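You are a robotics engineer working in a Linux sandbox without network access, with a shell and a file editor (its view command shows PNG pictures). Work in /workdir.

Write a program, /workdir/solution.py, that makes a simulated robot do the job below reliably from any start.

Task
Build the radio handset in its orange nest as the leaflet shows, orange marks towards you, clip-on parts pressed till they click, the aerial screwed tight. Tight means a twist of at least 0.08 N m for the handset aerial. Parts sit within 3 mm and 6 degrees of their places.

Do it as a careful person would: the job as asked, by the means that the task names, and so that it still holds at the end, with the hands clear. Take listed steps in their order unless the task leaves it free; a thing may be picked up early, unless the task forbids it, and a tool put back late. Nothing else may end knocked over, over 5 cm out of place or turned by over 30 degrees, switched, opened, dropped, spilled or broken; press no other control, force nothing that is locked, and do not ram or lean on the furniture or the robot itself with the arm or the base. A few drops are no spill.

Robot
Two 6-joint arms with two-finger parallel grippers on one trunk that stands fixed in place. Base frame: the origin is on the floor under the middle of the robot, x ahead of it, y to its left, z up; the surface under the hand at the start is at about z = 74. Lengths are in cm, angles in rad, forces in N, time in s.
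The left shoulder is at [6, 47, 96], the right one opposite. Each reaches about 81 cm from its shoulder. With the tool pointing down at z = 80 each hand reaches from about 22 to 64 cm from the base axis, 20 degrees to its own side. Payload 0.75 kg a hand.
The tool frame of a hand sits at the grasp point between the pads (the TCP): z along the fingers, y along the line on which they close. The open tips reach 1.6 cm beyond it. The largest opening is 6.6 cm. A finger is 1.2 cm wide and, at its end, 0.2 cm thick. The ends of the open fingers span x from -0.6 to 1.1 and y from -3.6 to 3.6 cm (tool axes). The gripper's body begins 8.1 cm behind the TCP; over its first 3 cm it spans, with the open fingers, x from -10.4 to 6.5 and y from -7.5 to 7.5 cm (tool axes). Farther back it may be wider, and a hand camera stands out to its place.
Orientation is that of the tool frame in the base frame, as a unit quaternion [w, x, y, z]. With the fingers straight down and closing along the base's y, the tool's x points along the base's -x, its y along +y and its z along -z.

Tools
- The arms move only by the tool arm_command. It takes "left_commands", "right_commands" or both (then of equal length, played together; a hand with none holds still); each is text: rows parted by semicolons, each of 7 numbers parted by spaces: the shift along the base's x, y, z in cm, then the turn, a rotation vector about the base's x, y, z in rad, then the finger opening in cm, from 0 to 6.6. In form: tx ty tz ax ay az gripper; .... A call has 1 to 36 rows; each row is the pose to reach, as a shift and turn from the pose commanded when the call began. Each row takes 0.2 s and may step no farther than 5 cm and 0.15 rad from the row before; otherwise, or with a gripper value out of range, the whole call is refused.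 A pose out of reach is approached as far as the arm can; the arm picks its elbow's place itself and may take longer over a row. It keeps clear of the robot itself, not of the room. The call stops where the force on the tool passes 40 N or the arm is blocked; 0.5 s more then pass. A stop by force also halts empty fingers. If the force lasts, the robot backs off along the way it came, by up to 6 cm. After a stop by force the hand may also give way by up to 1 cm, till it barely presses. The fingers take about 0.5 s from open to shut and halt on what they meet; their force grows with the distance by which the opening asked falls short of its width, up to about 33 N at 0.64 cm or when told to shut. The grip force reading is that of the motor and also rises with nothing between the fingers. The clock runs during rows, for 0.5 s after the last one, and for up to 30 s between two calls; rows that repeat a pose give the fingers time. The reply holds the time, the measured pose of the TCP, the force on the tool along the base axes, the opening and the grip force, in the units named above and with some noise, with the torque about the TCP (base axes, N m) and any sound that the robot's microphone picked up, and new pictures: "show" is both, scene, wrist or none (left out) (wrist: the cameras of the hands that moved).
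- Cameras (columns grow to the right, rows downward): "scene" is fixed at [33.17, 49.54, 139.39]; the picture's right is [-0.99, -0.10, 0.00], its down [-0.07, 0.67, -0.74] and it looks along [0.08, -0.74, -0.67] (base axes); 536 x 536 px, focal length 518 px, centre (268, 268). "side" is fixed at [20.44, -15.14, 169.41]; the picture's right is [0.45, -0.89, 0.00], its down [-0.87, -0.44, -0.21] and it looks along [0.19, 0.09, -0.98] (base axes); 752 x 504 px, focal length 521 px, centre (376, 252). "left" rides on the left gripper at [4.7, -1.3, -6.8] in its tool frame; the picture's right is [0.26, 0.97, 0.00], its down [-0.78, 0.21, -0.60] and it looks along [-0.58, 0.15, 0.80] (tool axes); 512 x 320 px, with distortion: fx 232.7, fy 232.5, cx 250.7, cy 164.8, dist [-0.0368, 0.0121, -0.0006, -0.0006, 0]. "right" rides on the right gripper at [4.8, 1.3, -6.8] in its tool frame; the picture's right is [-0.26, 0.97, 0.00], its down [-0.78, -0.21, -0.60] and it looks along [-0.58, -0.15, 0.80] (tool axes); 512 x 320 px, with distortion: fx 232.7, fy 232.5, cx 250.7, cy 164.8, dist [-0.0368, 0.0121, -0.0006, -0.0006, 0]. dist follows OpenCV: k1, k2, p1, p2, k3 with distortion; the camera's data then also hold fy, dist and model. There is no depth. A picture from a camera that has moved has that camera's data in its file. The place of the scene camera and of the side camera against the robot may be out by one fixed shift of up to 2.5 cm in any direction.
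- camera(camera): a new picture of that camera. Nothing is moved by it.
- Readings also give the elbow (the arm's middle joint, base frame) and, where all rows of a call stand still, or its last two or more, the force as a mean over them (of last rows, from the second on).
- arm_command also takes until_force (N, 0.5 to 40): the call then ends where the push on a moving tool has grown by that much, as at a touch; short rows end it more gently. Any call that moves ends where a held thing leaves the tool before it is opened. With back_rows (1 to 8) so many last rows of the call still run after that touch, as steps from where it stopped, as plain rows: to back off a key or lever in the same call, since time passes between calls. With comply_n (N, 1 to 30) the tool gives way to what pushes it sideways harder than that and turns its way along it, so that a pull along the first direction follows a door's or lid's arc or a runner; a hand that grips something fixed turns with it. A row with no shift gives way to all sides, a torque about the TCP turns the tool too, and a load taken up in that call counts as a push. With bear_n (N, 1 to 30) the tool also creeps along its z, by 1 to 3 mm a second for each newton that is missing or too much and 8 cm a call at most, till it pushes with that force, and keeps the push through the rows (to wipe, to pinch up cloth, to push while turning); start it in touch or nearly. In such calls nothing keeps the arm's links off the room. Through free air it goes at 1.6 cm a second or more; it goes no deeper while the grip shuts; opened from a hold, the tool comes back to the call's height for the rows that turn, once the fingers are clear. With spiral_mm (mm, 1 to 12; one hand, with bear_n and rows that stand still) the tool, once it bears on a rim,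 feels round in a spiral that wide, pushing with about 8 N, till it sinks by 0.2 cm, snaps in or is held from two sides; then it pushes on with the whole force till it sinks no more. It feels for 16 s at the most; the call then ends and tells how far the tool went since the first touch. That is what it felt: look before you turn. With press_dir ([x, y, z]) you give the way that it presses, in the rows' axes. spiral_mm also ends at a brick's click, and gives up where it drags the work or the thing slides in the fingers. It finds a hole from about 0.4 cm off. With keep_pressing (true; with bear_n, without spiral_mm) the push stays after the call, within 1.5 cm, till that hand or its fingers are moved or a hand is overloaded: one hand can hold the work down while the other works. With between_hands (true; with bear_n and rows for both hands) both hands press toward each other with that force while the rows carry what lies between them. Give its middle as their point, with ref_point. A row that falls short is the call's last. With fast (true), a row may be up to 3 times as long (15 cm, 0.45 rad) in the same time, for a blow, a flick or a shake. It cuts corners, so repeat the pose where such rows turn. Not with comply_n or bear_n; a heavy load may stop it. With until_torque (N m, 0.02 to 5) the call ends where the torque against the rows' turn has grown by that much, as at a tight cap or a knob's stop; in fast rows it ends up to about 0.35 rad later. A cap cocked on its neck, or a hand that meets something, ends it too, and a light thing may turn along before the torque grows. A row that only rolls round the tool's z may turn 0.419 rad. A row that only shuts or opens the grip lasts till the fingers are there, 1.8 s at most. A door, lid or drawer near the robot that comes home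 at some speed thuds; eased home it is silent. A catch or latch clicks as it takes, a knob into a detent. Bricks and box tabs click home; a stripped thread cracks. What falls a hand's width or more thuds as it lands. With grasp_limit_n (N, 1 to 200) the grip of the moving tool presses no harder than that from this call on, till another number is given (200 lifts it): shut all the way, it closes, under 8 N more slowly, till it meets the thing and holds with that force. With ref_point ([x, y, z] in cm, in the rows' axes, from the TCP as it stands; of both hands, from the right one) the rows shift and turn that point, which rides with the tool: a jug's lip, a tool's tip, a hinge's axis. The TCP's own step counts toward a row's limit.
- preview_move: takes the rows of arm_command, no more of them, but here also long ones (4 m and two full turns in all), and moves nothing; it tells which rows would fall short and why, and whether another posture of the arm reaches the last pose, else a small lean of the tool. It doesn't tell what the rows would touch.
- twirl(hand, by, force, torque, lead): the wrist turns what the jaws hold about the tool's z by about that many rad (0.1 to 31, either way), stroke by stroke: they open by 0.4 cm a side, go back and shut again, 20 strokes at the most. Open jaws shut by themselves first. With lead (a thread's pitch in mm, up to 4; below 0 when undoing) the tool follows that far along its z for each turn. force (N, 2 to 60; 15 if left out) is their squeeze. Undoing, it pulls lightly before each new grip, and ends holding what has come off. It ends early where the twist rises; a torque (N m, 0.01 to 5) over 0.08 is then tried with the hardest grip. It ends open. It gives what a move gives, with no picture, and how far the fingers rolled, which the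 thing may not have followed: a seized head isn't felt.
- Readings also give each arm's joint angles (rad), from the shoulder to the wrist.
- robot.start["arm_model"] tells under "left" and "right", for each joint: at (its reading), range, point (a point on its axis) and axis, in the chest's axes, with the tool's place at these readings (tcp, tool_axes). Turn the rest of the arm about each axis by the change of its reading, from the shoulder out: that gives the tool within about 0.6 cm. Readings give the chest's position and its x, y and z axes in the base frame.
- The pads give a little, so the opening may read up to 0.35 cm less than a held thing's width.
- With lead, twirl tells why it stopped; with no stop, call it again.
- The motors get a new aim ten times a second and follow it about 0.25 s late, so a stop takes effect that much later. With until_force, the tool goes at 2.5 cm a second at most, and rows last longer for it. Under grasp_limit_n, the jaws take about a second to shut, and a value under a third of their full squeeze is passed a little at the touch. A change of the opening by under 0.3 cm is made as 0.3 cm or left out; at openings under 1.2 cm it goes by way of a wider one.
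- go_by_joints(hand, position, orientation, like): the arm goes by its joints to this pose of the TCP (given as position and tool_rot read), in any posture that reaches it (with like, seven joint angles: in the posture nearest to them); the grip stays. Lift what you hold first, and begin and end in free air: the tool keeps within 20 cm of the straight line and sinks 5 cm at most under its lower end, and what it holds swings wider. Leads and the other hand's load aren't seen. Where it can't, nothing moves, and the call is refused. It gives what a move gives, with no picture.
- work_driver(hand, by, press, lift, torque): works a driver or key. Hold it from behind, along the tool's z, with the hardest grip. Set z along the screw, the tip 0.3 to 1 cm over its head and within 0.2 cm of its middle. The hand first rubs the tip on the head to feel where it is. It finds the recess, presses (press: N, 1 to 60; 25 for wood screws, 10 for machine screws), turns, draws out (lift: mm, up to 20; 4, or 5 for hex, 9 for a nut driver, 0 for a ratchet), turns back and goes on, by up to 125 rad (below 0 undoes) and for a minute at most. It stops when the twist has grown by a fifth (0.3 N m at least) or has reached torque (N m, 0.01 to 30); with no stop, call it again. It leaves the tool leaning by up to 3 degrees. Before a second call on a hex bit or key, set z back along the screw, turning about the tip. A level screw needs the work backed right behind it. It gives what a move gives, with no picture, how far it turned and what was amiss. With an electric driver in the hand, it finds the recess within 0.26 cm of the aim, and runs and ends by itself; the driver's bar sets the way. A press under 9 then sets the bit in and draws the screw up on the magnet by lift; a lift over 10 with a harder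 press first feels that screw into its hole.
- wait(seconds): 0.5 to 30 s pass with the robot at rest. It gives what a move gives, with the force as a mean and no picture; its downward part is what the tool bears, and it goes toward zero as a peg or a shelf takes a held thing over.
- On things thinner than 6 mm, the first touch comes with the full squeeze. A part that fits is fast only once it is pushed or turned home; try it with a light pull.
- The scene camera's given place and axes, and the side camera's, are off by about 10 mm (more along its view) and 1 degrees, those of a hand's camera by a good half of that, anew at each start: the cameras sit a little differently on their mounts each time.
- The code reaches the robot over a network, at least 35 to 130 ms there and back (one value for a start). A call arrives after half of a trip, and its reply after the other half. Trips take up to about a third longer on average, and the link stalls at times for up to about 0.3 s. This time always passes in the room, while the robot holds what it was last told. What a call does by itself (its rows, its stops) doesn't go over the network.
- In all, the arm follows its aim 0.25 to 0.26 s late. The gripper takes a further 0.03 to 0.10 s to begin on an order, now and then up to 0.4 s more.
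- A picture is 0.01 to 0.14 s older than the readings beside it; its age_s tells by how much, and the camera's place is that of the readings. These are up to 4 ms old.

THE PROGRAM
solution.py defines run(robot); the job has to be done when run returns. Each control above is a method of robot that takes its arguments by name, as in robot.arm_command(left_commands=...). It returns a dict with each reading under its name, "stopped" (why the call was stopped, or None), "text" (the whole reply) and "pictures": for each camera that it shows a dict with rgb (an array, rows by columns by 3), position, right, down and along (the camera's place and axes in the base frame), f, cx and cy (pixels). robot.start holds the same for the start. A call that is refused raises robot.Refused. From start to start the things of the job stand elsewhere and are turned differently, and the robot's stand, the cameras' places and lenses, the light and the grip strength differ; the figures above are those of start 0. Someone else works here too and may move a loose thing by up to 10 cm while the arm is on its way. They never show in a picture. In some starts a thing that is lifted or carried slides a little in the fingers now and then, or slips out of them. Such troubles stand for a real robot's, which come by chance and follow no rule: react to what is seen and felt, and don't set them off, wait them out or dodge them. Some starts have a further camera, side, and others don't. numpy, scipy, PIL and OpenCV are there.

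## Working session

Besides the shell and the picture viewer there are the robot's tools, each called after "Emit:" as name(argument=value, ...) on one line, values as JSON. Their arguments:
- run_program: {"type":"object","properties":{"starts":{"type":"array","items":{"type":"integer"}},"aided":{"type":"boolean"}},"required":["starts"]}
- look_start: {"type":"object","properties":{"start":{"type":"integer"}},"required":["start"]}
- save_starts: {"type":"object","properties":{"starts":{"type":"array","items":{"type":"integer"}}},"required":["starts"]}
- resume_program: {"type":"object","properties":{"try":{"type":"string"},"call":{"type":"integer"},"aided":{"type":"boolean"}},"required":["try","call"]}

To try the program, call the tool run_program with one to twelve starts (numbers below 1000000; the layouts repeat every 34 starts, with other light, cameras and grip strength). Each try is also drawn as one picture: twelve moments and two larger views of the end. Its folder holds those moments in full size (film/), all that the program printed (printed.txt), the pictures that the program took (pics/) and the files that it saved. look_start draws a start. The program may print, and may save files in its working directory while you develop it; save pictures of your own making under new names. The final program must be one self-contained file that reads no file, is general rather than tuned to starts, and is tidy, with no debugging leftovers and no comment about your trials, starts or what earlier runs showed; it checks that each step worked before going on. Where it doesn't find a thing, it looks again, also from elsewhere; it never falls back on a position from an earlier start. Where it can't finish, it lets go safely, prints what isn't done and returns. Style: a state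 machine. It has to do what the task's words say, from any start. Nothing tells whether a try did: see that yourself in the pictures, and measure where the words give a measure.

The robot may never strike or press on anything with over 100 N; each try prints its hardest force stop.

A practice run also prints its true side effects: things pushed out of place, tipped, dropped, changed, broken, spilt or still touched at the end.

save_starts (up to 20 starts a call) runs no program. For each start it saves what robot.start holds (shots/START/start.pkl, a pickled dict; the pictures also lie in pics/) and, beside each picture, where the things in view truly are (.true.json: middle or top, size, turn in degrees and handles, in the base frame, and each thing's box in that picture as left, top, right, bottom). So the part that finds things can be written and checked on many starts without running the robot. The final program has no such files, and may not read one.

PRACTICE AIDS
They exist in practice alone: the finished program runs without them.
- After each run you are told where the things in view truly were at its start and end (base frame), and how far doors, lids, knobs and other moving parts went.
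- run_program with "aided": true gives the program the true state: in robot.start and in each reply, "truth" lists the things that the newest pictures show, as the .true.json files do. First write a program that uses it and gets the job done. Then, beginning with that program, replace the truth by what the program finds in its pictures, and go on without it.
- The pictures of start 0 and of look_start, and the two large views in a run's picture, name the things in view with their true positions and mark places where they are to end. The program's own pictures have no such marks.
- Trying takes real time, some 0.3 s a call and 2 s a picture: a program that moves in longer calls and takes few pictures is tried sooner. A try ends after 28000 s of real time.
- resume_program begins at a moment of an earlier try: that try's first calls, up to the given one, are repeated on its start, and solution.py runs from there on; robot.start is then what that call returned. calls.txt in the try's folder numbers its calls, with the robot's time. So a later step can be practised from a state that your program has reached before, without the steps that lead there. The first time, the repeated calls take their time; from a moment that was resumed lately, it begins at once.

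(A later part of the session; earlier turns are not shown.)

```bash
cd /workdir; ls; wc -l src/*; cat src/70_work.py
```

```text
build.sh
dev
pics
runs
shots
solution.py
src
start0
tmp
    16 src/00_head.py
   231 src/10_geom.py
   236 src/20_parts.py
   261 src/30_vision.py
    68 src/35_hand.py
   156 src/40_arm.py
   101 src/45_belief.py
   220 src/50_plan.py
   196 src/55_motion.py
   165 src/60_scene.py
   182 src/65_find.py
   188 src/68_look.py
   380 src/70_work.py
    73 src/75_order.py
   215 src/80_build.py
  2688 total
# ---------------------------------------------------------------- taking parts up and fitting them


def note(*words):
    print(*words)


def bell(offset, spread):
    return np.exp(-0.5 * (offset / spread) ** 2) / spread


class Seeker:
    """Where to set a part down next, given where it has been blocked and how the arm tends to miss."""

    SPAN = np.linspace(-0.4, 0.4, 41)
    PLACES = np.stack(np.meshgrid(SPAN, SPAN), -1)

    def __init__(self, doubt):
        far = np.linalg.norm(self.PLACES, axis=-1)
        self.chances = bell(far, doubt) + 0.15 * bell(far, 2.5 * doubt)
        self.drift, self.wanted = np.zeros(2), np.zeros(2)

    def aim(self):
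        self.wanted = self.PLACES.reshape(-1, 2)[cv2.GaussianBlur(self.chances, (0, 0), 2.2).argmax()]
        return self.wanted - self.drift

    def landed(self, place):
        self.drift += 0.5 * np.clip(place - self.wanted, -0.2, 0.2)

    def blocked(self, place):
        self.chances *= 1 - 0.85 * np.exp(-(np.linalg.norm(self.PLACES - place, axis=-1) / 0.08) ** 4)


class Worker(Looker):
    """What the hands can do with a part."""

    def __init__(self, robot):
        super().__init__(robot)
        self.pad_gives = []

    def reach_for(self, hand, part, move):
        """Brings the open fingers round a part, with a last look on the way; gives the tool's goal."""
        view = hand.travel(part.pose @ move.reach @ shift(z=-STANDOFF), self.scene.relief(), move.opening, look=True)
        if self.see(view, part) < 0.35:
            part.doubted = True
            raise Setback(f'the {part.name} is not where it was')
        goal, relief = part.pose @ move.reach, self.scene.relief(without=[part])
        if not np.isfinite(hand.postures(goal[None])[1] + relief.crowding(goal[None], move.grasp.width, move.opening - 0.3, 0.0)):
            raise Setback(f'there is no room to take the {part.name} so')
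        hand.glide(goal @ shift(z=-0.7), 1.2)
        hand.learn(goal @ shift(z=-0.7))
        hand.glide(goal, hand.SLOW)
        hand.settle(goal, 0.15, tries=2)
        if np.linalg.norm(hand.miss(goal)) > 0.7:
            hand.arm.lost, part.sure = True, False
            raise Setback(f'the fingers do not get round the {part.name}')
        return goal

    def take(self, hand, part, move):
        """Grips a part. The crystal's two long sides look alike; if the grip shows them swapped, it is let go again."""
        goal, grasp = self.reach_for(hand, part, move), move.grasp
        note('   miss', hand.miss(goal).round(2))
        hand.grip(0.0, grasp.hold.squeeze)
        give = grasp.width - hand.arm.width
        note('   width', hand.arm.width, 'of', grasp.width, 'miss', hand.miss(goal).round(2), hand.arm.reply[hand.side + '_gripper_force'])
        missed = not -0.2 < give < min(0.45, 0.7 * grasp.width)
        swapped = (part.name == 'crystal' and grasp.width > 1 and not missed
                   and (hand.arm.width + np.median(self.pad_gives or 0.11) > 1.35) != (grasp.width > 1.35))
        if missed or swapped:
            hand.grip(move.opening)
            if swapped:
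                part.local, part.ends_alike = part.local @ part.about_middle(ON_EDGE), True
            self.scene.put(part, self.scene.nest, part.pose, spreads(part.pose, np.eye(3), 0.04, 0.15))
            part.sure = self.see(hand.glide(hand.pose @ shift(z=-STANDOFF), look=True), part) > 0.4 and swapped
            if missed:
                raise Setback(f'the fingers did not close on the {part.name}')
            return False
        if part.name in ('case', 'battery', 'board'):
            self.pad_gives.append(give)
        pose = nudge(hand.pose, gap(hand.pose, goal) * [0, 1, 0, 1, 0, 1]) @ inverse(grasp.pose)
        self.scene.put(part, hand, pose, np.zeros((6, 6)))
        hand.load, hand.held_width, hand.load_shares = part, hand.arm.width, []
        hand.may_have_slid(1.0)
        return True

    def lift(self, hand):
        self.see(hand.glide(raised(hand.pose, 1.5), look=True), hand.load)

    def tool_for(self, hand, target, like):
        """The tool pose, nearest to like, at which the load lies at the target."""
        part = hand.load
        return part.nearest(target, like @ part.local) @ inverse(part.local)

    def let_go(self, hand, play):
        hand.arm.lean = np.zeros(6)
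        hand.arm.send([hand.arm.aim_for(hand.arm.joints, 0)])
        hand.grip(min(WIDEST, hand.arm.width + 0.2 + 2 * play))
        hand.load = None

    def put_down(self, hand, move):
        part = hand.load
        view = hand.travel(raised(self.tool_for(hand, move.target, move.drop), 1.5), self.scene.relief(), look=True)
        hand.may_have_slid(0.5)
        self.see(view, part)
        goal = self.tool_for(hand, move.target, move.drop)
        hand.glide(raised(goal, -0.15), hand.SLOW)
        note('   miss', hand.miss(goal).round(2))
        pose = part.pose
        self.let_go(hand, PLAY)
        self.scene.lay(part, pose)
        part.sure = self.see(hand.glide(hand.pose @ shift(z=-STANDOFF), look=True), part) > 0.4 and not part.faint

    def put_aside(self, hand, grasp):
        """Lays the load down as it is held, where it is easiest to take on to its seat from."""
        part, relief = hand.load, self.scene.relief()
        held = Planner(part, [hand], 0.5, [Grasp(inverse(part.local), grasp.width, grasp.hold, 0.0)])
        steady = part.rests + (UPSIDE_DOWN,) * (part.name == 'crystal')
        for (rests, height), homes in product(((steady, 0.0), (steady, 0.3), (steady, 0.7), ([part.pose[:3, :3]], 1.2)), held.HOMES):
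            moves = [move for stop in held.stops(relief, homes, rests, height) if np.isfinite((move := held.link(stop, stop)).cost)]
            if moves:
                break
        else:
            raise Setback(f'there is nowhere to lay the {part.name} down')
        onward = Planner(part, list(self.hands.values()))
        seat = onward.rate(self.scene.seat_of(part), relief, seat=True)
        self.put_down(hand, min(moves, key=lambda move: move.cost / 2 + min(onward.link(onward.rate(move.target, relief), seat).cost, 30)))

    def turn_over(self, hand, grasp):
        """The crystal's ends look alike, but only one clicks in: this one is taken out and laid down as the wrong one."""
        part = hand.load
        part.local, part.ends_alike = part.local @ part.about_middle(UPSIDE_DOWN if part.pose[2, 2] > 0 else UPRIGHT), False
        hand.may_have_slid(1.5)
        self.see(hand.glide(raised(hand.pose, 2.5), look=True), part)
        self.put_aside(hand, grasp)

    def hover(self, hand, goal):
        """The lowest pose over the goal in which hand and load are well clear of all things."""
        return raised(goal, max(0, 1.1 - self.scene.relief().headroom(goal[None], hand.points(), 0.8)[0]))

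    def vantage(self, hand, goal):
        """A pose near the goal from which the camera sees the load's host, and the load against a ground that is unlike it."""
        part, view = hand.load, hand.blank(hand.arm.width)
        host, across = self.scene.named[part.host], unit(goal[:3, 1] * [1, 1, 0])
        held = visible_edges(view, part.shape, view.sees(part)).points
        choices = []
        for x, y in ((0, 0), (0, 4), (0, -4), (0, 6), (0, -6), (3, 0), (-3, 0), (5, 0), (-5, 0)):
            pose = self.hover(hand, shift(*(y * across + x * np.cross(Z, across))) @ goal)
            camera = pose @ hand.calibration.mount
            back = inverse(camera)
            screens = [(body.shape, back @ (pose @ body.local if body is part else body.pose))
                       for body in self.scene.others(view, host) if body is part or body.fitted]
            worth = min(len(visible_edges(view, host.shape, back @ host.pose, screens).index), 200)
            if part.name == 'button' and len(held):
                eye, points = apply(inverse(host.pose), camera[:3, 3]), apply(inverse(host.pose) @ pose @ part.local, held)
                worth -= 150 * host.shape.hides(eye, eye + 4 * (points - eye)).mean()
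            choices.append((worth - 8 * np.linalg.norm((pose - goal)[:3, 3]) - 20 * hand.postures(pose[None], 0)[1][0], pose))
        return max(choices, key=lambda choice: choice[0])[1]

    def line_up(self, hand, move):
        """Looks at the load and its host, and brings the load to just over its seat."""
        part = hand.load

        def above():
            return raised(self.tool_for(hand, self.scene.seat_of(part) @ shift(x=part.slack / 2), move.drop), part.entry + 0.85)

        spot = self.vantage(hand, above())
        note('   vantage', (spot - above())[:3, 3].round(1))
        view = hand.travel(spot, self.scene.relief(), look=True)
        hand.may_have_slid(0.6)
        self.see(view, part)
        hover = self.hover(hand, above())
        if np.linalg.norm((hover - hand.pose)[:2, 3]) > 1:
            over = line(hand.pose, hover, 12)
            top = max(self.hover(hand, pose)[2, 3] for pose in over)
            way = [over[0], *(raised(pose, top - pose[2, 3]) for pose in over), hover]
            self.see(hand.run(hand.joints_along(way), 1.5, look=True), part)
        height = hand.miss(above())[2]
        if height > 1:
            hand.glide(self.hover(hand, above()))
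            view = hand.glide(above(), 0.8, look=height > 2.5)
            if view:
                self.see(view, part)
        if len(hand.load_shares) > 1 and max(hand.load_shares) < 0.4 and len(part.mishaps) < 4 and not part.faint:
            raise Setback(f'the {part.name} does not lie in the fingers as it should')
        return raised(above(), -part.entry - 0.85)

    def peck(self, hand, goal, seeker):
        """Sets the load down lightly at the most promising place; gives how far from its seat it rests, and how far it slid."""
        part = hand.load
        foot = part.local[:3, 3]
        hand.land(shift(*seeker.aim()) @ raised(goal, part.entry - 0.15), 1.0)
        first = hand.miss(goal, foot)
        seeker.landed(first[:2])
        if first[2] > part.entry + 0.6 or np.linalg.norm(first[:2]) > 1.0:
            raise Setback(f'the {part.name} is held up well short of its seat')
        hand.press(foot, 10)
        note('   peck', seeker.wanted.round(2), first.round(2), hand.miss(goal, foot).round(2), hand.arm.force, hand.arm.clicked, hand.arm.width)
        miss = hand.miss(goal, foot)
        return miss, np.linalg.norm((miss - first)[:2])

    def seek(self, hand, move):
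        """Tries place after place till the load sinks in and, if it can be pressed hard enough, clicks."""
        part = hand.load
        foot = part.local[:3, 3]
        hand.arm.clicked = False
        for doubt, pecks in ((0.05, 7), (0.08, 14)):
            goal, seeker, highest = self.line_up(hand, move), Seeker(doubt), -np.inf
            if move.grasp.hold.squeeze < FULL_SQUEEZE:
                hand.grip(0.0)
            for _ in range(pecks):
                miss, slide = self.peck(hand, goal, seeker)
                highest = max(highest, min(miss[2], part.entry + 0.3))
                sunk = miss[2] < max(0.75 * part.entry, highest - 0.2)
                if part.joint == 'loose' and sunk and (miss[2] < 0.12 or np.linalg.norm(miss[:2]) < 0.15):
                    return self.take_up_slack(hand, goal)
                if part.joint == 'thread' and sunk:
                    part.caught = True
                    return
                if part.joint == 'clip' and (sunk and slide < 0.32 or hand.arm.clicked):
                    if self.clip(hand, goal, foot, (16, 22, 28, 33), 0.3):
                        return
                    end = hand.miss(goal, foot)
                    if end[2] < (0.2 if part.faint else -0.08) and np.linalg.norm((end - miss)[:2]) < 0.4:
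                        return
                seeker.blocked(miss[:2])
        raise Setback(f'the {part.name} does not go in')

    def take_up_slack(self, hand, goal):
        """Slides a load that has slack in its pocket up to the wall at its seat."""
        part = hand.load
        if part.slack:
            hand.press(part.local[:3, 3], 7, -8 * part.pose[:3, 0])
            note('   slid', hand.miss(goal, part.local[:3, 3]).round(2), hand.arm.force)

    def clip(self, hand, goal, point, forces, most_slide=np.inf):
        """Presses ever harder till a click is heard, unless the point goes too deep or slides off."""
        start = hand.miss(goal, point)
        for force in forces:
            miss = hand.miss(goal, point)
            if hand.arm.clicked or miss[2] < -0.35 or np.linalg.norm((miss - start)[:2]) > most_slide:
                break
            hand.press(point, force)
            note('   press', force, hand.miss(goal, point).round(2), hand.arm.force, hand.arm.clicked)
        return hand.arm.clicked

    def sweep(self, hand, pose, axis):
        """The turns of the tool about the axis between which a stroke is to run, clockwise from above."""
        angles = np.linspace(-2, 2, 41)
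        tools = np.array([spun(pose, angle, axis) for angle in angles])
        joints, cost = hand.postures(tools, 3)
        cost += 0.01 * np.abs(angles)
        cost[np.abs(joints - np.unwrap(joints, axis=0) - (joints - np.unwrap(joints, axis=0))[20]).max(axis=1) > 1] = np.inf
        cost[np.isinf(self.scene.relief().crowding(tools, hand.arm.width, hand.arm.width + 0.9))] += 10
        low = high = 20
        while high - low < 14 and min(cost[low - 1], cost[high + 1]) < max(cost[20] + 1, 2 if high - low > 6 else 9):
            low, high = (low - 1, high) if cost[low - 1] <= cost[high + 1] else (low, high + 1)
        if high - low < 3:
            raise Setback(f'the {hand.side} hand has no room to turn')
        return angles[high], angles[low]

    def screw(self, hand):
        """Runs the load down stroke by stroke, and ends with short, firm ones; tells whether it was felt to be tight.

        Each stroke bears down, to keep the handset in its nest, and balks where the twist stops it or has grown. Jolts in the
        nest inch the battery along: the fingers shut from one side and turn drawing to the other, so that it keeps to its wall.
        """
        part, arm = hand.load, hand.arm
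        pose, foot = hand.pose, part.local[:3, 3]
        axis, width, way = apply(pose, foot), arm.width, self.scene.named['case'].pose[:3, 0]
        first, last = self.sweep(hand, pose, axis)
        note('   sweep', first, last)
        start, firm, balks, trim, free = 0.0, False, 0, 0.15 * Z, []
        while part.turned < THREAD + 12:
            before, force = raised(pose, hand.miss(pose, foot)[2]), -14 * Z if firm else -8 * Z - 3 * way
            hand.press(foot, -force[2])
            arm.send(hand.orbit(before, axis, start, last, force), 0.0, until_torque=0.14 + 0.04 * balks * (part.turned < THREAD))
            reached = rotvec(hand.pose[:3, :3] @ pose[:3, :3].T)[2]
            part.turned += start - reached
            felt = np.r_[hand.miss(pose, foot)[:2], arm.reply[hand.side + '_ft_torque'][2]]
            change = felt - np.median(free[-5:], axis=0) if len(free) > 1 else np.zeros(3)
            balked = bool(arm.reply['stopped']) or change[2] > 0.09 or part.turned > THREAD and np.linalg.norm(change[:2]) > 0.3
            note('   stroke', round(start - reached, 2), round(part.turned, 1), felt.round(2), change.round(2), hand.miss(before, foot)[2].round(2), arm.force, 'firm' * int(firm), 'balked' * int(balked))
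            balks = balks + 1 if balked and firm else 0
            if balks >= (2 if part.turned > THREAD + 0.8 else 4):
                return True
            if not (firm or balked) and start - reached > 0.2:
                free.append(felt)
            firm = balked or part.turned + first - last > THREAD + 0.2
            start, aside = (min(first, last + 0.7), 0 * way) if firm else (first, 0.15 * way)
            ahead = aside + trim + 0.4 * firm * Z
            still, back = arm.aim_for(arm.joints, 0), hand.orbit(shift(*ahead) @ pose, axis + ahead, reached, start)
            arm.send([still, still, *back, back[-1]], [0.0] + [width + 0.85] * (len(back) + 2))
            trim = trim if firm else np.clip(trim - 0.4 * (hand.miss(pose, foot) - aside), -0.5, 0.6)
            note('   back', hand.miss(pose, foot).round(2))
            hand.settle(shift(*aside) @ spun(pose, start, axis), 0.2, foot, tries=4)
            hand.grip(0.0, 25 if firm else 13)
            note('   grip', hand.miss(pose, foot).round(2))
            if abs(arm.width - width) > 0.2:
                raise Setback(f'the fingers lost the {part.name}')
        return False

    def leave(self, hand):
        """Lets go of the load where it is, and looks at it from a little higher."""
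        part = hand.load
        pose = part.nearest(self.scene.seat_of(part), part.pose)
        spread = (0.005, 0.04) if hand.arm.clicked else (0.03, 0.15)
        self.let_go(hand, SEAT_PLAY)
        self.scene.put(part, self.scene.nest, pose, spreads(pose, np.eye(3), *spread))
        part.sure = False
        self.see(hand.glide(raised(hand.pose, 3.0), look=True), part)
        if hand.arm.lost:
            hand.arm.regain()
        note('   seated off', self.scene.offset(part).round(2))

    def push(self, hand, part):
        """Presses the part down with the shut fingers till it clicks."""
        spot = {'cover': (-1.6, 0.4, COVER_TOP), 'board': (-1, -0.3, BOARD_TOP)}.get(part.name)
        place = apply(part.pose, spot) if spot else np.r_[part.middle[:2], apply(part.pose, part.shape.hull)[:, 2].max()]
        cost, goal, tip = hand.touching(place, self.scene.relief(without=[part]))
        if np.isinf(cost):
            raise Setback(f'there is no room to press on the {part.name}')
        note('   push', cost.round(1), np.degrees(np.arcsin(goal[2, 0])).round())
        hand.travel(raised(goal, 2.0), self.scene.relief(), 0.0)
        hand.land(goal, 1.0)
        note('   landed', hand.miss(goal, tip).round(2))
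        self.clip(hand, goal, tip, (14, 21, 27, 32, 35))
        hand.glide(raised(hand.pose, 2.0))

    def sits(self, part):
        """Whether a part that has just been let go is seen at its seat, at once or at a closer look."""
        views = []
        while True:
            offset = self.scene.offset(part)
            if self.last_share > 0.4 and np.linalg.norm(offset[:3]) < 0.07 and np.linalg.norm(offset[3:] * [1, 1, 0.5]) < 0.22:
                sighting = self.finder.compare([self.last_view, *views[:-1]], part, [part.pose])
                note('   sits', round(sighting.merit, 2), round(sighting.lead, 2), part.alike(sighting.pose, part.pose))
                if part.joint == 'thread' or sighting.lead > 0.08 or len(views) == 2:
                    return part.joint == 'thread' or sighting.lead < 0.08 or part.alike(sighting.pose, part.pose)
            if len(views) == 2:
                return False
            views.append(self.close_look(part, part.pose, views))
            self.see(views[-1], part)

    def missing(self, parts):
        """Those of these fitted parts that cannot be seen at their seats."""
        views = []
        while parts and len(views) < 4:
            views.append(self.close_look(parts[0], parts[0].pose, views))
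            shares = self.scene.take_in(views[-1])
            note('   review', ' '.join(f'{other.name}:{share:.2f}' for other, share in shares.items()))
            parts = [part for part in parts if shares.get(part, 0) < 0.3]
        return parts

    def set_down(self, hand):
        """As a last resort: lowers the load on to whatever is under it and lets go."""
        if hand.holding:
            part = hand.load
            with suppress(Setback):
                hand.glide(raised(hand.pose, -self.scene.relief().headroom(hand.pose[None], hand.points(), 0.1)[0]), 0.3)
            self.scene.lose(part)
            self.let_go(hand, PLAY)
            hand.glide(raised(hand.pose, 5.0))

    def come_free(self, hand, move):
        """After a setback: leaves the hand empty and clear of all things."""
        part = hand.load
        if part and part.caught:
            self.leave(hand)
            if self.last_share < 0.3:
                self.scene.lose(part)
        elif part and not hand.holding:
            hand.load = None
            self.scene.lose(part)
        if self.scene.nest.known and self.scene.relief().headroom(hand.pose[None], hand.points(), 1.0)[0] < 3:
            hand.glide(raised(hand.pose, 3.0))
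        if hand.arm.lost:
            hand.arm.regain()
        if hand.load:
            self.put_aside(hand, move.grasp)
            part.sure = False
```

```bash
cd /workdir; cat src/80_build.py src/75_order.py
```

```text
# ---------------------------------------------------------------- the job


class Step(Enum):
    SURVEY = auto()
    CHOOSE = auto()
    SEARCH = auto()
    LOCATE = auto()
    PLAN = auto()
    PICK = auto()
    LAY = auto()
    INSERT = auto()
    TURN_OVER = auto()
    SCREW = auto()
    RELEASE = auto()
    PRESS = auto()
    VERIFY = auto()
    REVIEW = auto()
    PRESS_AGAIN = auto()
    RECOVER = auto()
    FINISH = auto()
    DONE = auto()


class Job:
    """The state machine. Each step is a method that gives the next step, or raises a setback."""

    MOST_SETBACKS, MOST_PICKS, MOST_SEARCHES, MOST_DEAD_ENDS = 40, 16, 6, 6

    def __init__(self, robot):
        self.robot, self.worker = robot, Worker(robot)
        self.scene, self.foreman = self.worker.scene, Foreman(self.worker.scene, self.worker.hands)
        self.part = self.move = self.hand = None
        self.surveyed = self.last_move = self.home = self.tight = False
        self.setbacks = self.recoveries = self.dead_ends = self.failed_picks = 0
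        self.picks, self.searches, self.unclipped = Counter(), Counter(), []

    def advance(self, step):
        try:
            return getattr(self, step.name.lower())()
        except (Setback, self.robot.Refused) as trouble:
            print(f'Setback in {step.name}: {trouble}')
            self.setbacks += 1
            if step in (Step.PICK, Step.INSERT, Step.SCREW):
                self.part.mishaps.append(self.hand.pose)
            return Step.RECOVER if self.setbacks < self.MOST_SETBACKS else Step.FINISH

    def survey(self):
        worker = self.worker
        for hand in worker.hands.values():
            hand.arm.regain()
        views = [view for side in SIDES for view in worker.calibrate(side)]
        bench = worker.finder.region()
        worker.pick_out(worker.look_over(bench, 24, views, 12), self.scene.parts, bench)
        self.surveyed = True
        return Step.CHOOSE

    def choose(self):
        """What has to be found out before the next move. A part that is not due yet may stay lost for now."""
        loose = self.foreman.loose()
        if self.unclipped:
            return Step.PRESS_AGAIN
        if not loose or any(hand.arm.popped for hand in self.worker.hands.values()):
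            return Step.REVIEW
        for self.part in loose:
            if self.part.known and self.part.doubted:
                return Step.LOCATE
        self.part = loose[0]
        if self.picks[self.part] >= self.MOST_PICKS or not self.part.known and self.searches[self.part] >= self.MOST_SEARCHES:
            return Step.FINISH
        if not self.part.known or any(not part.known and self.searches[part] < 2 for part in loose):
            return Step.SEARCH
        return Step.PLAN if self.part.sure else Step.LOCATE

    def search(self):
        lost = [part for part in self.foreman.loose() if not part.known]
        self.searches.update(lost)
        self.worker.search(lost, max(self.searches[part] for part in lost))
        self.worker.false_leads = [(part, place) for part, place in self.worker.false_leads if part.known]
        return Step.CHOOSE

    def locate(self):
        part = self.part
        if self.worker.inspect(part):
            self.searches[part] = 0
            part.caught &= np.linalg.norm(self.scene.offset(part) * [3, 3, 0, 1, 1, 0.3]) < 0.6
        else:
            self.give_up_place(f'The {part.name} is not where it was thought to be.')
        return Step.CHOOSE

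    def give_up_place(self, reason):
        """The part is to be sought anew, and first elsewhere."""
        print(reason)
        self.worker.false_leads.append((self.part, self.part.middle))
        self.scene.lose(self.part)
        self.failed_picks = 0

    def plan(self):
        self.part, moves = self.foreman.next_moves({part for part, count in self.picks.items() if count > 3})
        note('   plan', self.part.name, [(move.side, round(float(move.cost), 1), round(float(np.degrees(np.arcsin(move.drop[2, 0]))))) for move in moves])
        self.dead_ends += not moves
        if self.dead_ends >= self.MOST_DEAD_ENDS:
            return Step.FINISH
        if (not moves or self.failed_picks >= 3) and self.part.merit < 0.58:
            self.give_up_place(f'The {self.part.name} cannot be taken from where it seems to be.')
            return Step.CHOOSE
        if not moves:
            return Step.LOCATE
        self.move, self.last_move = moves[0], len(moves) == 1
        return Step.PICK if self.part.sure else Step.LOCATE

    def pick(self):
        self.picks[self.part] += 1
        self.failed_picks += 1
        self.hand = self.worker.hands[self.move.side]
        if not self.worker.take(self.worker.use(self.move.side), self.part, self.move):
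            return Step.CHOOSE
        self.failed_picks = 0
        if self.part.caught:
            return Step.SCREW
        self.worker.lift(self.hand)
        return Step.INSERT if self.last_move else Step.LAY

    def lay(self):
        self.worker.put_down(self.hand, self.move)
        return Step.CHOOSE

    def insert(self):
        self.home = False
        try:
            self.worker.seek(self.hand, self.move)
        except Setback:
            if not (self.hand.holding and self.hand.arm.clicked):
                raise
        self.home = self.part.joint == 'loose' or self.part.joint == 'clip' and self.hand.arm.clicked
        return Step.TURN_OVER if self.part.name == 'crystal' and not self.home else Step.RELEASE

    def turn_over(self):
        self.worker.turn_over(self.hand, self.move.grasp)
        return Step.CHOOSE

    def screw(self):
        self.tight, self.home = self.worker.screw(self.hand), True
        return Step.RELEASE

    def release(self):
        """A thread that has only caught is gripped anew, in the way that is best for turning."""
        self.worker.leave(self.hand)
        return Step.VERIFY if self.home else Step.CHOOSE if self.part.caught else Step.PRESS

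    def press(self):
        try:
            self.worker.push(self.hand, self.part)
        except Setback:
            if not self.hand.arm.clicked:
                raise
            self.worker.come_free(self.hand, self.move)
        self.home = self.hand.arm.clicked
        return Step.VERIFY

    def verify(self):
        """A click shows that a clip is home; any other part has to be seen at its seat."""
        part = self.part
        part.fitted = self.home and (part.joint == 'clip' or self.worker.sits(part))
        if not part.fitted:
            part.sure = False
            raise Setback(f'the {part.name} is not home')
        print(f'The {part.name} is fitted.')
        return Step.CHOOSE

    def review(self):
        """Looks the handset over: at the end, and after a pop, which tells that a clip has come undone."""
        missing, popped = self.worker.missing(self.scene.exposed), False
        for hand in self.worker.hands.values():
            popped, hand.arm.popped = popped or hand.arm.popped, False
        for part in missing:
            print(f'The {part.name} is no longer at its seat.')
            self.scene.lose(part)
        if popped and not missing:
            self.unclipped = [part for part in self.scene.exposed if part.joint == 'clip']
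        return Step.CHOOSE if self.unclipped or self.foreman.loose() else Step.FINISH

    def press_again(self):
        self.hand.arm.clicked = False
        self.worker.push(self.worker.use(self.hand.side), self.unclipped.pop())
        if self.hand.arm.clicked:
            self.unclipped = []
        return Step.CHOOSE

    def recover(self):
        self.recoveries += 1
        for hand in self.worker.hands.values():
            if self.recoveries > 2:
                self.worker.set_down(hand)
            self.worker.come_free(hand, self.move)
        self.recoveries = 0
        return Step.CHOOSE if self.surveyed else Step.SURVEY

    def finish(self):
        for side, hand in self.worker.hands.items():
            for action in (lambda: self.worker.come_free(hand, self.move), lambda: self.worker.set_down(hand), lambda: self.worker.park(side)):
                with suppress(Setback, self.robot.Refused):
                    action()
        undone = [part.name for part in self.foreman.loose()]
        if undone:
            print(f'Not fitted: {", ".join(undone)}.')
        else:
            print('The handset is built.' if self.tight else 'All parts are fitted, but the aerial was not felt to be tight.')
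        return Step.DONE


def run(robot):
    job, step = Job(robot), Step.SURVEY
    while step is not Step.DONE:
        step = job.advance(step)
# ---------------------------------------------------------------- what to move next


class Foreman:
    """Chooses the next move: that of the part that is due, unless another has to be shifted first."""

    def __init__(self, scene, hands):
        self.scene, self.hands = scene, list(hands.values())
        self.outlooks = {}

    def loose(self):
        return [part for part in self.scene.parts if not part.fitted]

    def relief_for(self, part):
        """How things will stand when the part is due, but for the loose ones."""
        index = self.scene.parts.index(part)
        return self.scene.relief(without=self.scene.parts[index:], fitted=self.scene.parts[:index])

    def chain(self, part, slack):
        """The moves that take the due part to its seat, or any other there by way of a free place on the table."""
        scene, later = self.scene, None if part is self.loose()[0] else self.relief_for(part)
        return Planner(part, self.hands, slack).chain(part.pose, scene.relief(without=[part]), scene.seat_of(part), later)

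    def gets_shut_in(self, part):
        """Whether the part can be taken up now, but hardly once the handset has grown."""
        if np.linalg.norm(part.middle - self.scene.nest.middle) > 20:
            return False
        planner, (place, later) = Planner(part, self.hands), self.outlooks.get(part, (np.zeros(3), 0))
        if np.linalg.norm(place - part.middle) > 0.7:
            _, later = self.outlooks[part] = part.middle, planner.ease(part.pose, self.relief_for(part))
        return later > 12 and planner.ease(part.pose, self.scene.relief(without=self.loose())) < min(later - 6, 30)

    def in_the_way(self, part, slack):
        """The loose parts that make it hard to take this one up or to fit it, the worst first."""
        planner, seat = Planner(part, self.hands, slack), self.scene.seat_of(part)

        def hardship(*gone):
            relief = self.scene.relief(without=[part, *gone])
            return min(planner.ease(part.pose, relief), 50) + min(planner.rate(seat, relief, seat=True).costs.min(), 50)

        def distance(other):
            return min(np.linalg.norm(apply(other.pose, other.shape.table[::8, :3]) - place, axis=1).min() for place in (part.middle, seat[:3, 3]))

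        near = sorted((other for other in self.loose() if other is not part and other.known and distance(other) < 13), key=distance)
        now, best = hardship(), hardship(*near)
        if best > now - planner.REGRASP:
            return []
        return sorted(near, key=lambda other: min(hardship(other), now - 1) + 0.01 * distance(other) - 0.5 * (hardship(*(set(near) - {other})) > best + 1))

    def moves_for(self, part, spared):
        """The part and its moves, or one that is in its way and the moves of that; None if there is no way."""
        for slack in (1.0, 0.3, 0.05):
            chain = self.chain(part, slack)
            if not chain or sum(move.cost for move in chain) > 16:
                for other in self.in_the_way(part, slack)[:3]:
                    if other not in spared and (moves := self.chain(other, slack)):
                        return other, moves
            if chain:
                return part, chain
        return None

    def next_moves(self, spared=()):
        """A part, and the moves that take it to its seat, if there is a way; the spared parts are not shifted before they are due."""
        due, *later = self.loose()
        if due.caught:
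            planner = Planner(due, self.hands, 0.5)
            seat = planner.rate(due.pose, self.scene.relief(without=[due]), seat=True)
            return due, [move for move in [planner.link(seat, seat)] if np.isfinite(move.cost)]
        urgent = [part for part in later if part.known and part not in spared and self.gets_shut_in(part)]
        for part in (*urgent, due):
            if found := self.moves_for(part, spared):
                return found
        return due, []
```

```bash
cd /workdir; cat src/40_arm.py src/55_motion.py
```

```text
# ---------------------------------------------------------------- the arms

SIDES = {'left': 1, 'right': -1}
UPPER_ARM, FOREARM, HAND = np.array([5.955, 0, 30.0]), 30.0, 19.97
CRANK = np.arctan2(UPPER_ARM[0], UPPER_ARM[2])
LOWEST = np.array([-2.9, -1.7, CRANK + 0.27, -2.9, 0.25, -2.93])
HIGHEST = np.array([2.9, 1.225, 2.9, 2.9, 2.08, 2.93])
DOWN = np.diag([-1.0, 1.0, -1.0])
WIDEST = 6.6

# The joints are springs (N m per rad) that sag under the arm's weight and stick within a band (rad).
STIFFNESS = np.array([90.0, 225.0, 215.0, 48.0, 78.0, 20.0])
SAG_BY_TOOL = np.array([0, 0.15, 0.10, 0.35, 0.35, 0]) * 1e-3
SAG_BY_WRIST = np.array([0, 0.26, 0.23, 0, 0, 0]) * 1e-3
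BAND = np.array([4.3, 2.5, 8.0, 1.5, 1.5, 3.5]) * 1e-3
BAND_BY_SAG = np.array([0, 0.5, 0, 0, 0, 0])


class Setback(Exception):
    """A step did not work out; the message says how."""


def strain(joints):
    """What speaks against postures; without bound where they cannot be taken."""
    room = np.minimum(joints - LOWEST, HIGHEST - joints)
    cost = (np.maximum(0, 1 - room / [0.2, 0.2, 0.25, 0.3, 0.25, 0.25]) ** 2) @ [1, 2, 4, 2, 3, 1] + 0.15 * joints[..., 3] ** 2
    cost += 150 * np.maximum(0, 0.045 - room[..., 1])
    return np.where((room > 0).all(axis=-1), cost, np.inf)


def spins(axis, angles):
    """Rotations about the y (1) or z (2) axis."""
    out = np.zeros(np.shape(angles) + (3, 3))
    a, b = (axis + 1) % 3, (axis + 2) % 3
    out[..., axis, axis] = 1
    out[..., a, a] = out[..., b, b] = np.cos(angles)
    out[..., b, a] = np.sin(angles)
    out[..., a, b] = -out[..., b, a]
    return out


class Linkage:
    """The geometry of one arm: waist, shoulder, elbow, forearm roll, wrist pitch, wrist roll."""

    def __init__(self, side, chest):
        self.shoulder = np.asarray(chest, float) + [6.0, 47.0 * SIDES[side], 0]
        self.signs = np.where([1, 0, 0, 1, 0, 1], -SIDES[side], 1)

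    def chain(self, joints):
        """The tool's pose, and a point on and the direction of each joint's axis."""
        rotation, place, points, axes = np.eye(3), self.shoulder + 0 * joints[..., :3], [], []
        links = (0 * Z, UPPER_ARM, 0 * Z, FOREARM * Z, 0 * Z, HAND * Z)
        for axis, sign, angle, link in zip((2, 1, 1, 2, 1, 2), self.signs, np.transpose(joints), links):
            rotation = rotation @ spins(axis, sign * angle)
            points.append(place)
            axes.append(sign * rotation[..., axis])
            place = place + rotation @ link
        return frame(rotation, place), np.array(points), np.array(axes)

    def tool(self, joints):
        return self.chain(joints)[0]

    def jacobian(self, joints, point=None):
        """How the tool turns, and how a point on it shifts, for each joint (base axes)."""
        tool, points, axes = self.chain(joints)
        return np.c_[axes, np.cross(axes, (tool[:3, 3] if point is None else point) - points)].T

    def solve(self, poses):
        """Joint angles for one tool pose or many; out of reach, the elbow comes out straight."""
        wrist = poses[..., :3, 3] - HAND * poses[..., :3, 2] - self.shoulder
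        upper = np.linalg.norm(UPPER_ARM)
        bend = np.arccos(np.clip(((wrist ** 2).sum(axis=-1) - upper ** 2 - FOREARM ** 2) / (2 * upper * FOREARM), -1, 1))
        waist = np.arctan2(wrist[..., 1], wrist[..., 0])
        lean = (np.arctan2(np.hypot(wrist[..., 0], wrist[..., 1]), wrist[..., 2])
                - np.arctan2(FOREARM * np.sin(bend), upper + FOREARM * np.cos(bend)))
        rest = np.swapaxes(spins(2, waist) @ spins(1, lean + bend), -1, -2) @ poses[..., :3, :3]
        return self.signs * np.stack([waist, lean - CRANK, bend + CRANK, np.arctan2(rest[..., 1, 2], rest[..., 0, 2]),
                                      np.arccos(np.clip(rest[..., 2, 2], -1, 1)),
                                      np.arctan2(rest[..., 2, 1], -rest[..., 2, 0])], -1)

    def sag(self, joints):
        tool, points, axes = self.chain(joints)
        return (SAG_BY_TOOL * np.cross(tool[:3, 3] - points, axes)[:, 2]
                + SAG_BY_WRIST * np.cross(points[4] - points, axes)[:, 2])


class Arm:
    """Moves one arm in the joint angles that its motors read, making up for sag and friction."""

    def __init__(self, robot, side):
        self.robot, self.side = robot, side
        self.linkage = Linkage(side, robot.start['chest position'])
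        self.bias, self.lean = np.zeros(6), np.zeros(6)
        self.aim, self.opening = None, WIDEST
        self.clicked, self.popped, self.lost = False, False, True
        self.read(robot.start)

    def read(self, reply):
        self.reply = reply
        joints = np.delete(reply[self.side + '_joint angles'], 2)
        missing = reply[self.side + '_position'] - self.linkage.tool(joints)[:3, 3]
        self.joints = joints + np.linalg.pinv(self.linkage.jacobian(joints)[3:]) @ missing
        self.width = reply[self.side + '_width']
        self.force = np.array(reply.get(self.side + '_mean force', reply[self.side + '_wrist_force']), float)
        self.clicked |= any(word in str(reply.get('heard')) for word in ('snap', 'click'))
        self.popped |= 'pop' in str(reply.get('heard'))

    def regain(self):
        """Makes the commanded pose known again; for free air only."""
        aim = np.clip(self.joints - self.linkage.sag(self.joints), LOWEST - 0.1, HIGHEST + 0.1)
        pose = self.linkage.tool(aim)
        self.aim, self.bias, self.lean = aim, np.zeros(6), np.zeros(6)
        with suppress(self.robot.Refused):
            self.read(self.robot.go_by_joints(hand=self.side, position=pose[:3, 3].tolist(), like=np.insert(aim, 2, 0).tolist(),
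                                              orientation=np.roll(Rotation.from_matrix(pose[:3, :3]).as_quat(), 1).tolist()))
            self.lost = False

    def aim_for(self, joints, lean):
        sag = self.linkage.sag(joints)
        return joints - sag - self.bias + lean * (BAND + BAND_BY_SAG * np.abs(sag))

    def send(self, aims, openings=None, **options):
        """Commands these joint angles, a row each, or more rows where the step is too long for one."""
        rows, before = [], self.aim
        for aim, opening in zip(aims, np.broadcast_to(self.opening if openings is None else openings, len(aims))):
            step = np.linalg.norm(gap(self.linkage.tool(before), self.linkage.tool(aim)).reshape(2, 3), axis=1)
            count = int(max(step / [0.145, 4.8])) + 1
            rows += [(before + (aim - before) * k / count, opening) for k in range(1, count + 1)]
            before = aim
        while rows:
            now, rows = rows[:36], rows[36:]
            origin = self.linkage.tool(self.aim)
            poses = [self.linkage.tool(aim) for aim, _ in now]
            text = ';'.join(' '.join(f'{number:.5f}' for number in (*(pose - origin)[:3, 3],
                                                                    *rotvec(pose[:3, :3] @ origin[:3, :3].T), opening))
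                            for pose, (_, opening) in zip(poses, now))
            self.read(self.robot.arm_command(**{self.side + '_commands': text}, **({} if rows else options)))
            self.aim, self.opening = now[-1]
            if why := self.reply['stopped'] or 'out of reach' * (f'{self.side} hand out of reach' in self.reply['text']):
                self.aim, self.lost = self.aim_for(self.joints, 0), True
                if 'until_torque' in options and 'torque' in why:
                    return
                raise Setback(f'the {self.side} arm was stopped: {why}')

    def follow(self, path, openings=None, **options):
        """Goes through these joint angles, leaning on each joint the way that it has to go."""
        aims, before = [], self.joints
        for joints in path:
            self.lean = np.clip(self.lean + (joints - before) / 0.001, -1, 1)
            aims.append(self.aim_for(joints, self.lean))
            before = joints
        self.send(aims, openings, **options)

    def give(self, joints, force, point=None, torque=(0, 0, 0)):
        """By how much the joints yield when the tool pushes with this force at a point."""
        return self.linkage.jacobian(joints, point).T @ np.r_[torque, np.asarray(force) / 100] / STIFFNESS
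# ---------------------------------------------------------------- moving a hand


class HandView(View):
    """A picture from a hand's camera."""

    def __init__(self, picture, hand, width):
        super().__init__(picture)
        self.hand, self.joints, self.width = hand, hand.arm.joints, width
        block_fingers(self, hand.calibration.mount, self.width)

    @property
    def pose(self):
        return self.hand.calibration.tool(self.joints) @ self.hand.calibration.mount

    def sees(self, body):
        """The body's pose in the camera's axes, as far as it is known."""
        return inverse(self.pose) @ body.pose


def line(start, goal, count):
    step = np.r_[rotvec(goal[:3, :3] @ start[:3, :3].T), (goal - start)[:3, 3]]
    return [frame(turn(k * step[:3]) @ start[:3, :3], start[:3, 3] + k * step[3:]) for k in np.linspace(0, 1, count)]


class Hand:
    """An arm with its gripper and camera, moved in true poses."""

    FAST, SLOW, TURN = 4.2, 0.5, 0.135

    def __init__(self, robot, side, belief):
        self.robot, self.side, self.belief = robot, side, belief
        self.arm = Arm(robot, side)
        view = View(robot.start['pictures'][side])
        mount, _ = find_mount(view, inverse(self.arm.linkage.tool(self.arm.joints)) @ view.told, self.arm.width)
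        self.calibration = Calibration(self.arm.linkage, mount)
        belief.reset(self.calibration, np.diag(Calibration.SPREADS ** 2))
        self.load, self.held_width, self.load_shares = None, 0.0, []
        self.parking = frame(turn(-0.6 * SIDES[side] * Z) @ DOWN, (30, 43 * SIDES[side], 101))

    @property
    def pose(self):
        return self.calibration.tool(self.arm.joints)

    def joints_for(self, tool):
        return np.clip(self.calibration.joints_for(tool), LOWEST - 0.05, HIGHEST + 0.05)

    def postures(self, tools, stiffness=2):
        """The readings at many tool poses and what speaks against each; stiffness weighs a stretched elbow."""
        joints = self.calibration.joints_for(tools, self.arm.joints)
        cost = strain(joints) + stiffness * np.maximum(0, 1.15 - joints[:, 2]) ** 2
        near = np.isfinite(cost) & (tools[:, 0, 3] < TRUNK[0] + 24)
        cost[near] += np.where(self.meets_trunk(joints[near]), np.inf, 0)
        return joints, cost

    def meets_trunk(self, joints):
        """Whether the gripper comes too near the trunk, there or at its standoff."""
        corners = placed(self.arm.linkage.tool(joints), np.vstack([CORNERS, CORNERS - STANDOFF * Z]))
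        return ((corners[..., 0] < TRUNK[0]) & (corners[..., 2] < TRUNK[1])).any(axis=1)

    def joints_along(self, tools):
        path = np.unwrap([self.calibration.joints_for(tool) for tool in tools], axis=0)
        return np.clip(path, LOWEST - 0.05, HIGHEST + 0.05)

    def run(self, path, stride, opening=None, look=False):
        """Goes along a dense path of joint angles, easing in and out, at most stride a row."""
        tools = [self.arm.linkage.tool(joints) for joints in path]
        steps = np.array([gap(a, b) for a, b in zip(tools, tools[1:])]).reshape(-1, 2, 3)
        lengths = np.maximum((np.linalg.norm(steps, axis=2) / [self.TURN, stride]).max(axis=1),
                             np.abs(np.diff(path, axis=0)).max(axis=1) / 0.16)
        marks = np.r_[0, np.cumsum(lengths)]
        speeds, ramp = np.ones(1), 1.5 + stride / 2
        while speeds.sum() < marks[-1] or speeds.max() * ramp > len(speeds) + 1:
            counts = np.arange(1, len(speeds) + 2)
            speeds = np.minimum(1, np.minimum(counts, counts[::-1]) / ramp)
        places = np.cumsum(speeds) * marks[-1] / speeds.sum()
        rows = np.array([np.interp(places, marks, angles) for angles in np.transpose(path)]).T
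        if look:
            self.arm.follow([*rows, rows[-1]], opening, show='wrist')
        else:
            self.arm.follow(rows, opening)
        if self.load and not self.holding:
            raise Setback(f'the {self.load.name} has left the fingers')
        return self.view(self.arm.reply) if look else None

    @property
    def holding(self):
        return self.load is not None and self.arm.width > max(0.5 * self.held_width, self.held_width - 0.9)

    def may_have_slid(self, amount):
        pads = apply(inverse(self.load.local), [PAD_X, 0, 1])
        self.belief.loosen(self.load, amount ** 2 * spreads(self.load.local, np.eye(3), (0.015, 0.035, 0.015), (0.15, 0.03, 0.12), pads))

    def view(self, reply):
        self.belief.drift(self.calibration, self.arm.joints)
        return HandView(reply['pictures'][self.side], self, self.arm.width)

    def swing(self, joints, look=False):
        """Goes straight by the joints; for free air only."""
        self.arm.bias /= 2
        return self.run(np.linspace(self.arm.joints, joints, 20), self.FAST, look=look)

    def glide(self, goal, stride=2.0, opening=None, look=False):
        """Goes in a straight line."""
        return self.run(self.joints_along(line(self.pose, goal, 8)), stride, opening, look)

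    def points(self, opening=None):
        """Points on the gripper and its load, in the tool's axes."""
        groups = list(gripper_points(*np.sort([self.arm.width, opening or self.arm.width]).round(1)))
        return np.vstack(groups + ([apply(self.load.local, self.load.shape.table[::5, :3])] if self.load else []))

    def travel(self, goal, relief, opening=None, look=False):
        """Goes up, over all things and down to the goal."""
        start, points = self.pose, self.points(opening)
        for rise in (0, 1.5, 3, 5, 7, 9, 12, 15):
            top = max(start[2, 3], goal[2, 3]) + rise
            up, down = (self.joints_along(line(pose, raised(pose, top - pose[2, 3]), 6)) for pose in (start, goal))
            over = np.linspace(up[-1], down[-1], 30)
            tools = np.array([self.calibration.tool(joints) for joints in over])
            if relief.headroom(tools, points, 1.5).min() > 1.5 and not self.meets_trunk(over[1:-1]).any():
                break
        self.arm.bias /= 2
        return self.run(np.vstack([up, over, down[::-1]]), self.FAST, opening, look)

    def miss(self, goal, point=(PAD_X, 0, TIP)):
        """How far a point of the tool is from where the goal wants it."""
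        return apply(self.pose, point) - apply(goal, point)

    def learn(self, goal):
        """Makes up, from now on, for some of what the arm has missed a goal in free air by."""
        self.arm.bias = self.arm.bias + 0.4 * (self.arm.joints - self.joints_for(goal))

    def settle(self, goal, tolerance, point=(PAD_X, 0, TIP), tries=5):
        for _ in range(tries):
            miss = self.miss(goal, point)
            if np.linalg.norm(miss * [1, 1, 0.5]) < tolerance:
                break
            self.arm.follow([self.joints_for(goal)])
            self.learn(goal)

    def land(self, goal, height):
        """Comes straight down on the goal from this height over it."""
        above = raised(goal, height)
        lift = raised(self.pose, above[2, 3] - self.pose[2, 3])
        way = [lift] * 2 if lift[2, 3] > self.pose[2, 3] + 0.3 else []
        way += [above] * 2 + [raised(goal, height * share) for share in (0.6, 0.3, 0.1, 0)]
        self.arm.follow(self.joints_along(way))

    def press(self, point, force, sideways=0 * X):
        """Pushes a point of the tool down, and perhaps sideways, with about these forces."""
        arm, joints = self.arm, self.arm.joints
        point = apply(arm.linkage.tool(joints), point)
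        lean = np.clip(np.linalg.pinv(arm.linkage.jacobian(joints, point))[:, 3:] @ sideways / 0.03, -1, 1)
        aim = arm.aim_for(joints, lean) + arm.give(joints, sideways - force * Z, point)
        arm.send([arm.aim + (aim - arm.aim) * share for share in (0.5, 1, 1)])

    def orbit(self, pose, axis, start, end, force=0 * Z):
        """The aims that take the tool round an upright axis, from one turn of the pose to another, pushing with a force."""
        angles = np.linspace(start, end, int(abs(end - start) / 0.13) + 2)
        path = self.joints_along([spun(pose, angle, axis) for angle in angles])
        return [self.arm.aim_for(joints, 0.6 * np.clip((joints - before) / 0.002, -1, 1)) + self.arm.give(joints, force)
                for before, joints in zip(path, path[1:])]

    def touching(self, place, relief):
        """How best to set the shut fingers on a place: the cost, the tool's pose, and the point of it that touches."""
        tools = np.array([frame(turn(yaw * Z) @ turn(tilt * Y) @ DOWN) for yaw in np.radians(np.arange(0, 360, 15))
                          for tilt in np.radians(np.arange(-40, 41, 8))])
        tips = np.outer(-0.45 * np.sign(tools[:, 2, 0]), X) + [PAD_X, 0, TIP]
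        tools[:, :3, 3] = place - np.einsum('nij,nj->ni', tools[:, :3, :3], tips)
        joints, cost = self.postures(tools, 6)
        cost += 3 * tools[:, 2, 0] ** 2 + 0.3 * np.abs(joints - self.arm.joints).max(axis=1) + relief.crowding(tools, 0, 0, 1.3)
        return cost.min(), tools[cost.argmin()], tips[cost.argmin()]

    def blank(self, width):
        """A view that only tells what the fingers hide when they are so far apart."""
        return HandView(self.robot.start['pictures'][self.side], self, width)

    def grip(self, opening, squeeze=FULL_SQUEEZE):
        self.arm.send([self.arm.aim], opening, grasp_limit_n=squeeze)

    def aimed(self, eyes, targets, azimuths):
        """The tool poses from which the camera sees the targets just beyond the fingertips, with these azimuths upwards."""
        along = unit(np.subtract(targets, eyes))
        right = unit(np.cross(along, spins(2, azimuths)[..., 0]))
        return frame(np.stack([right, np.cross(along, right), along], -1) @ turn(-0.2 * X), eyes) @ inverse(self.calibration.mount)

    def viewpoints(self, targets, distance, relief):
        """Tool poses that can be taken to see one of the targets from this far, and what speaks against each."""
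        compass = np.arange(8) * np.pi / 4
        ways = [Z] + [unit(Z + lean * turn(bearing * Z) @ X) for lean in (0.35, 0.85) for bearing in compass]
        targets, ways, azimuths = map(np.array, zip(*product(targets, ways, compass)))
        tools = self.aimed(targets + distance * ways, targets, azimuths)
        joints, costs = self.postures(tools, 1)
        keep = (costs < 4) & (tools[:, 2, 2] < -0.5)
        keep[keep] = relief.headroom(tools[keep], np.vstack(gripper_points(WIDEST, WIDEST))[::2], 2.0) > 2.0
        return tools[keep], costs[keep] + 0.25 * np.abs(joints[keep] - self.arm.joints).max(axis=1)
```

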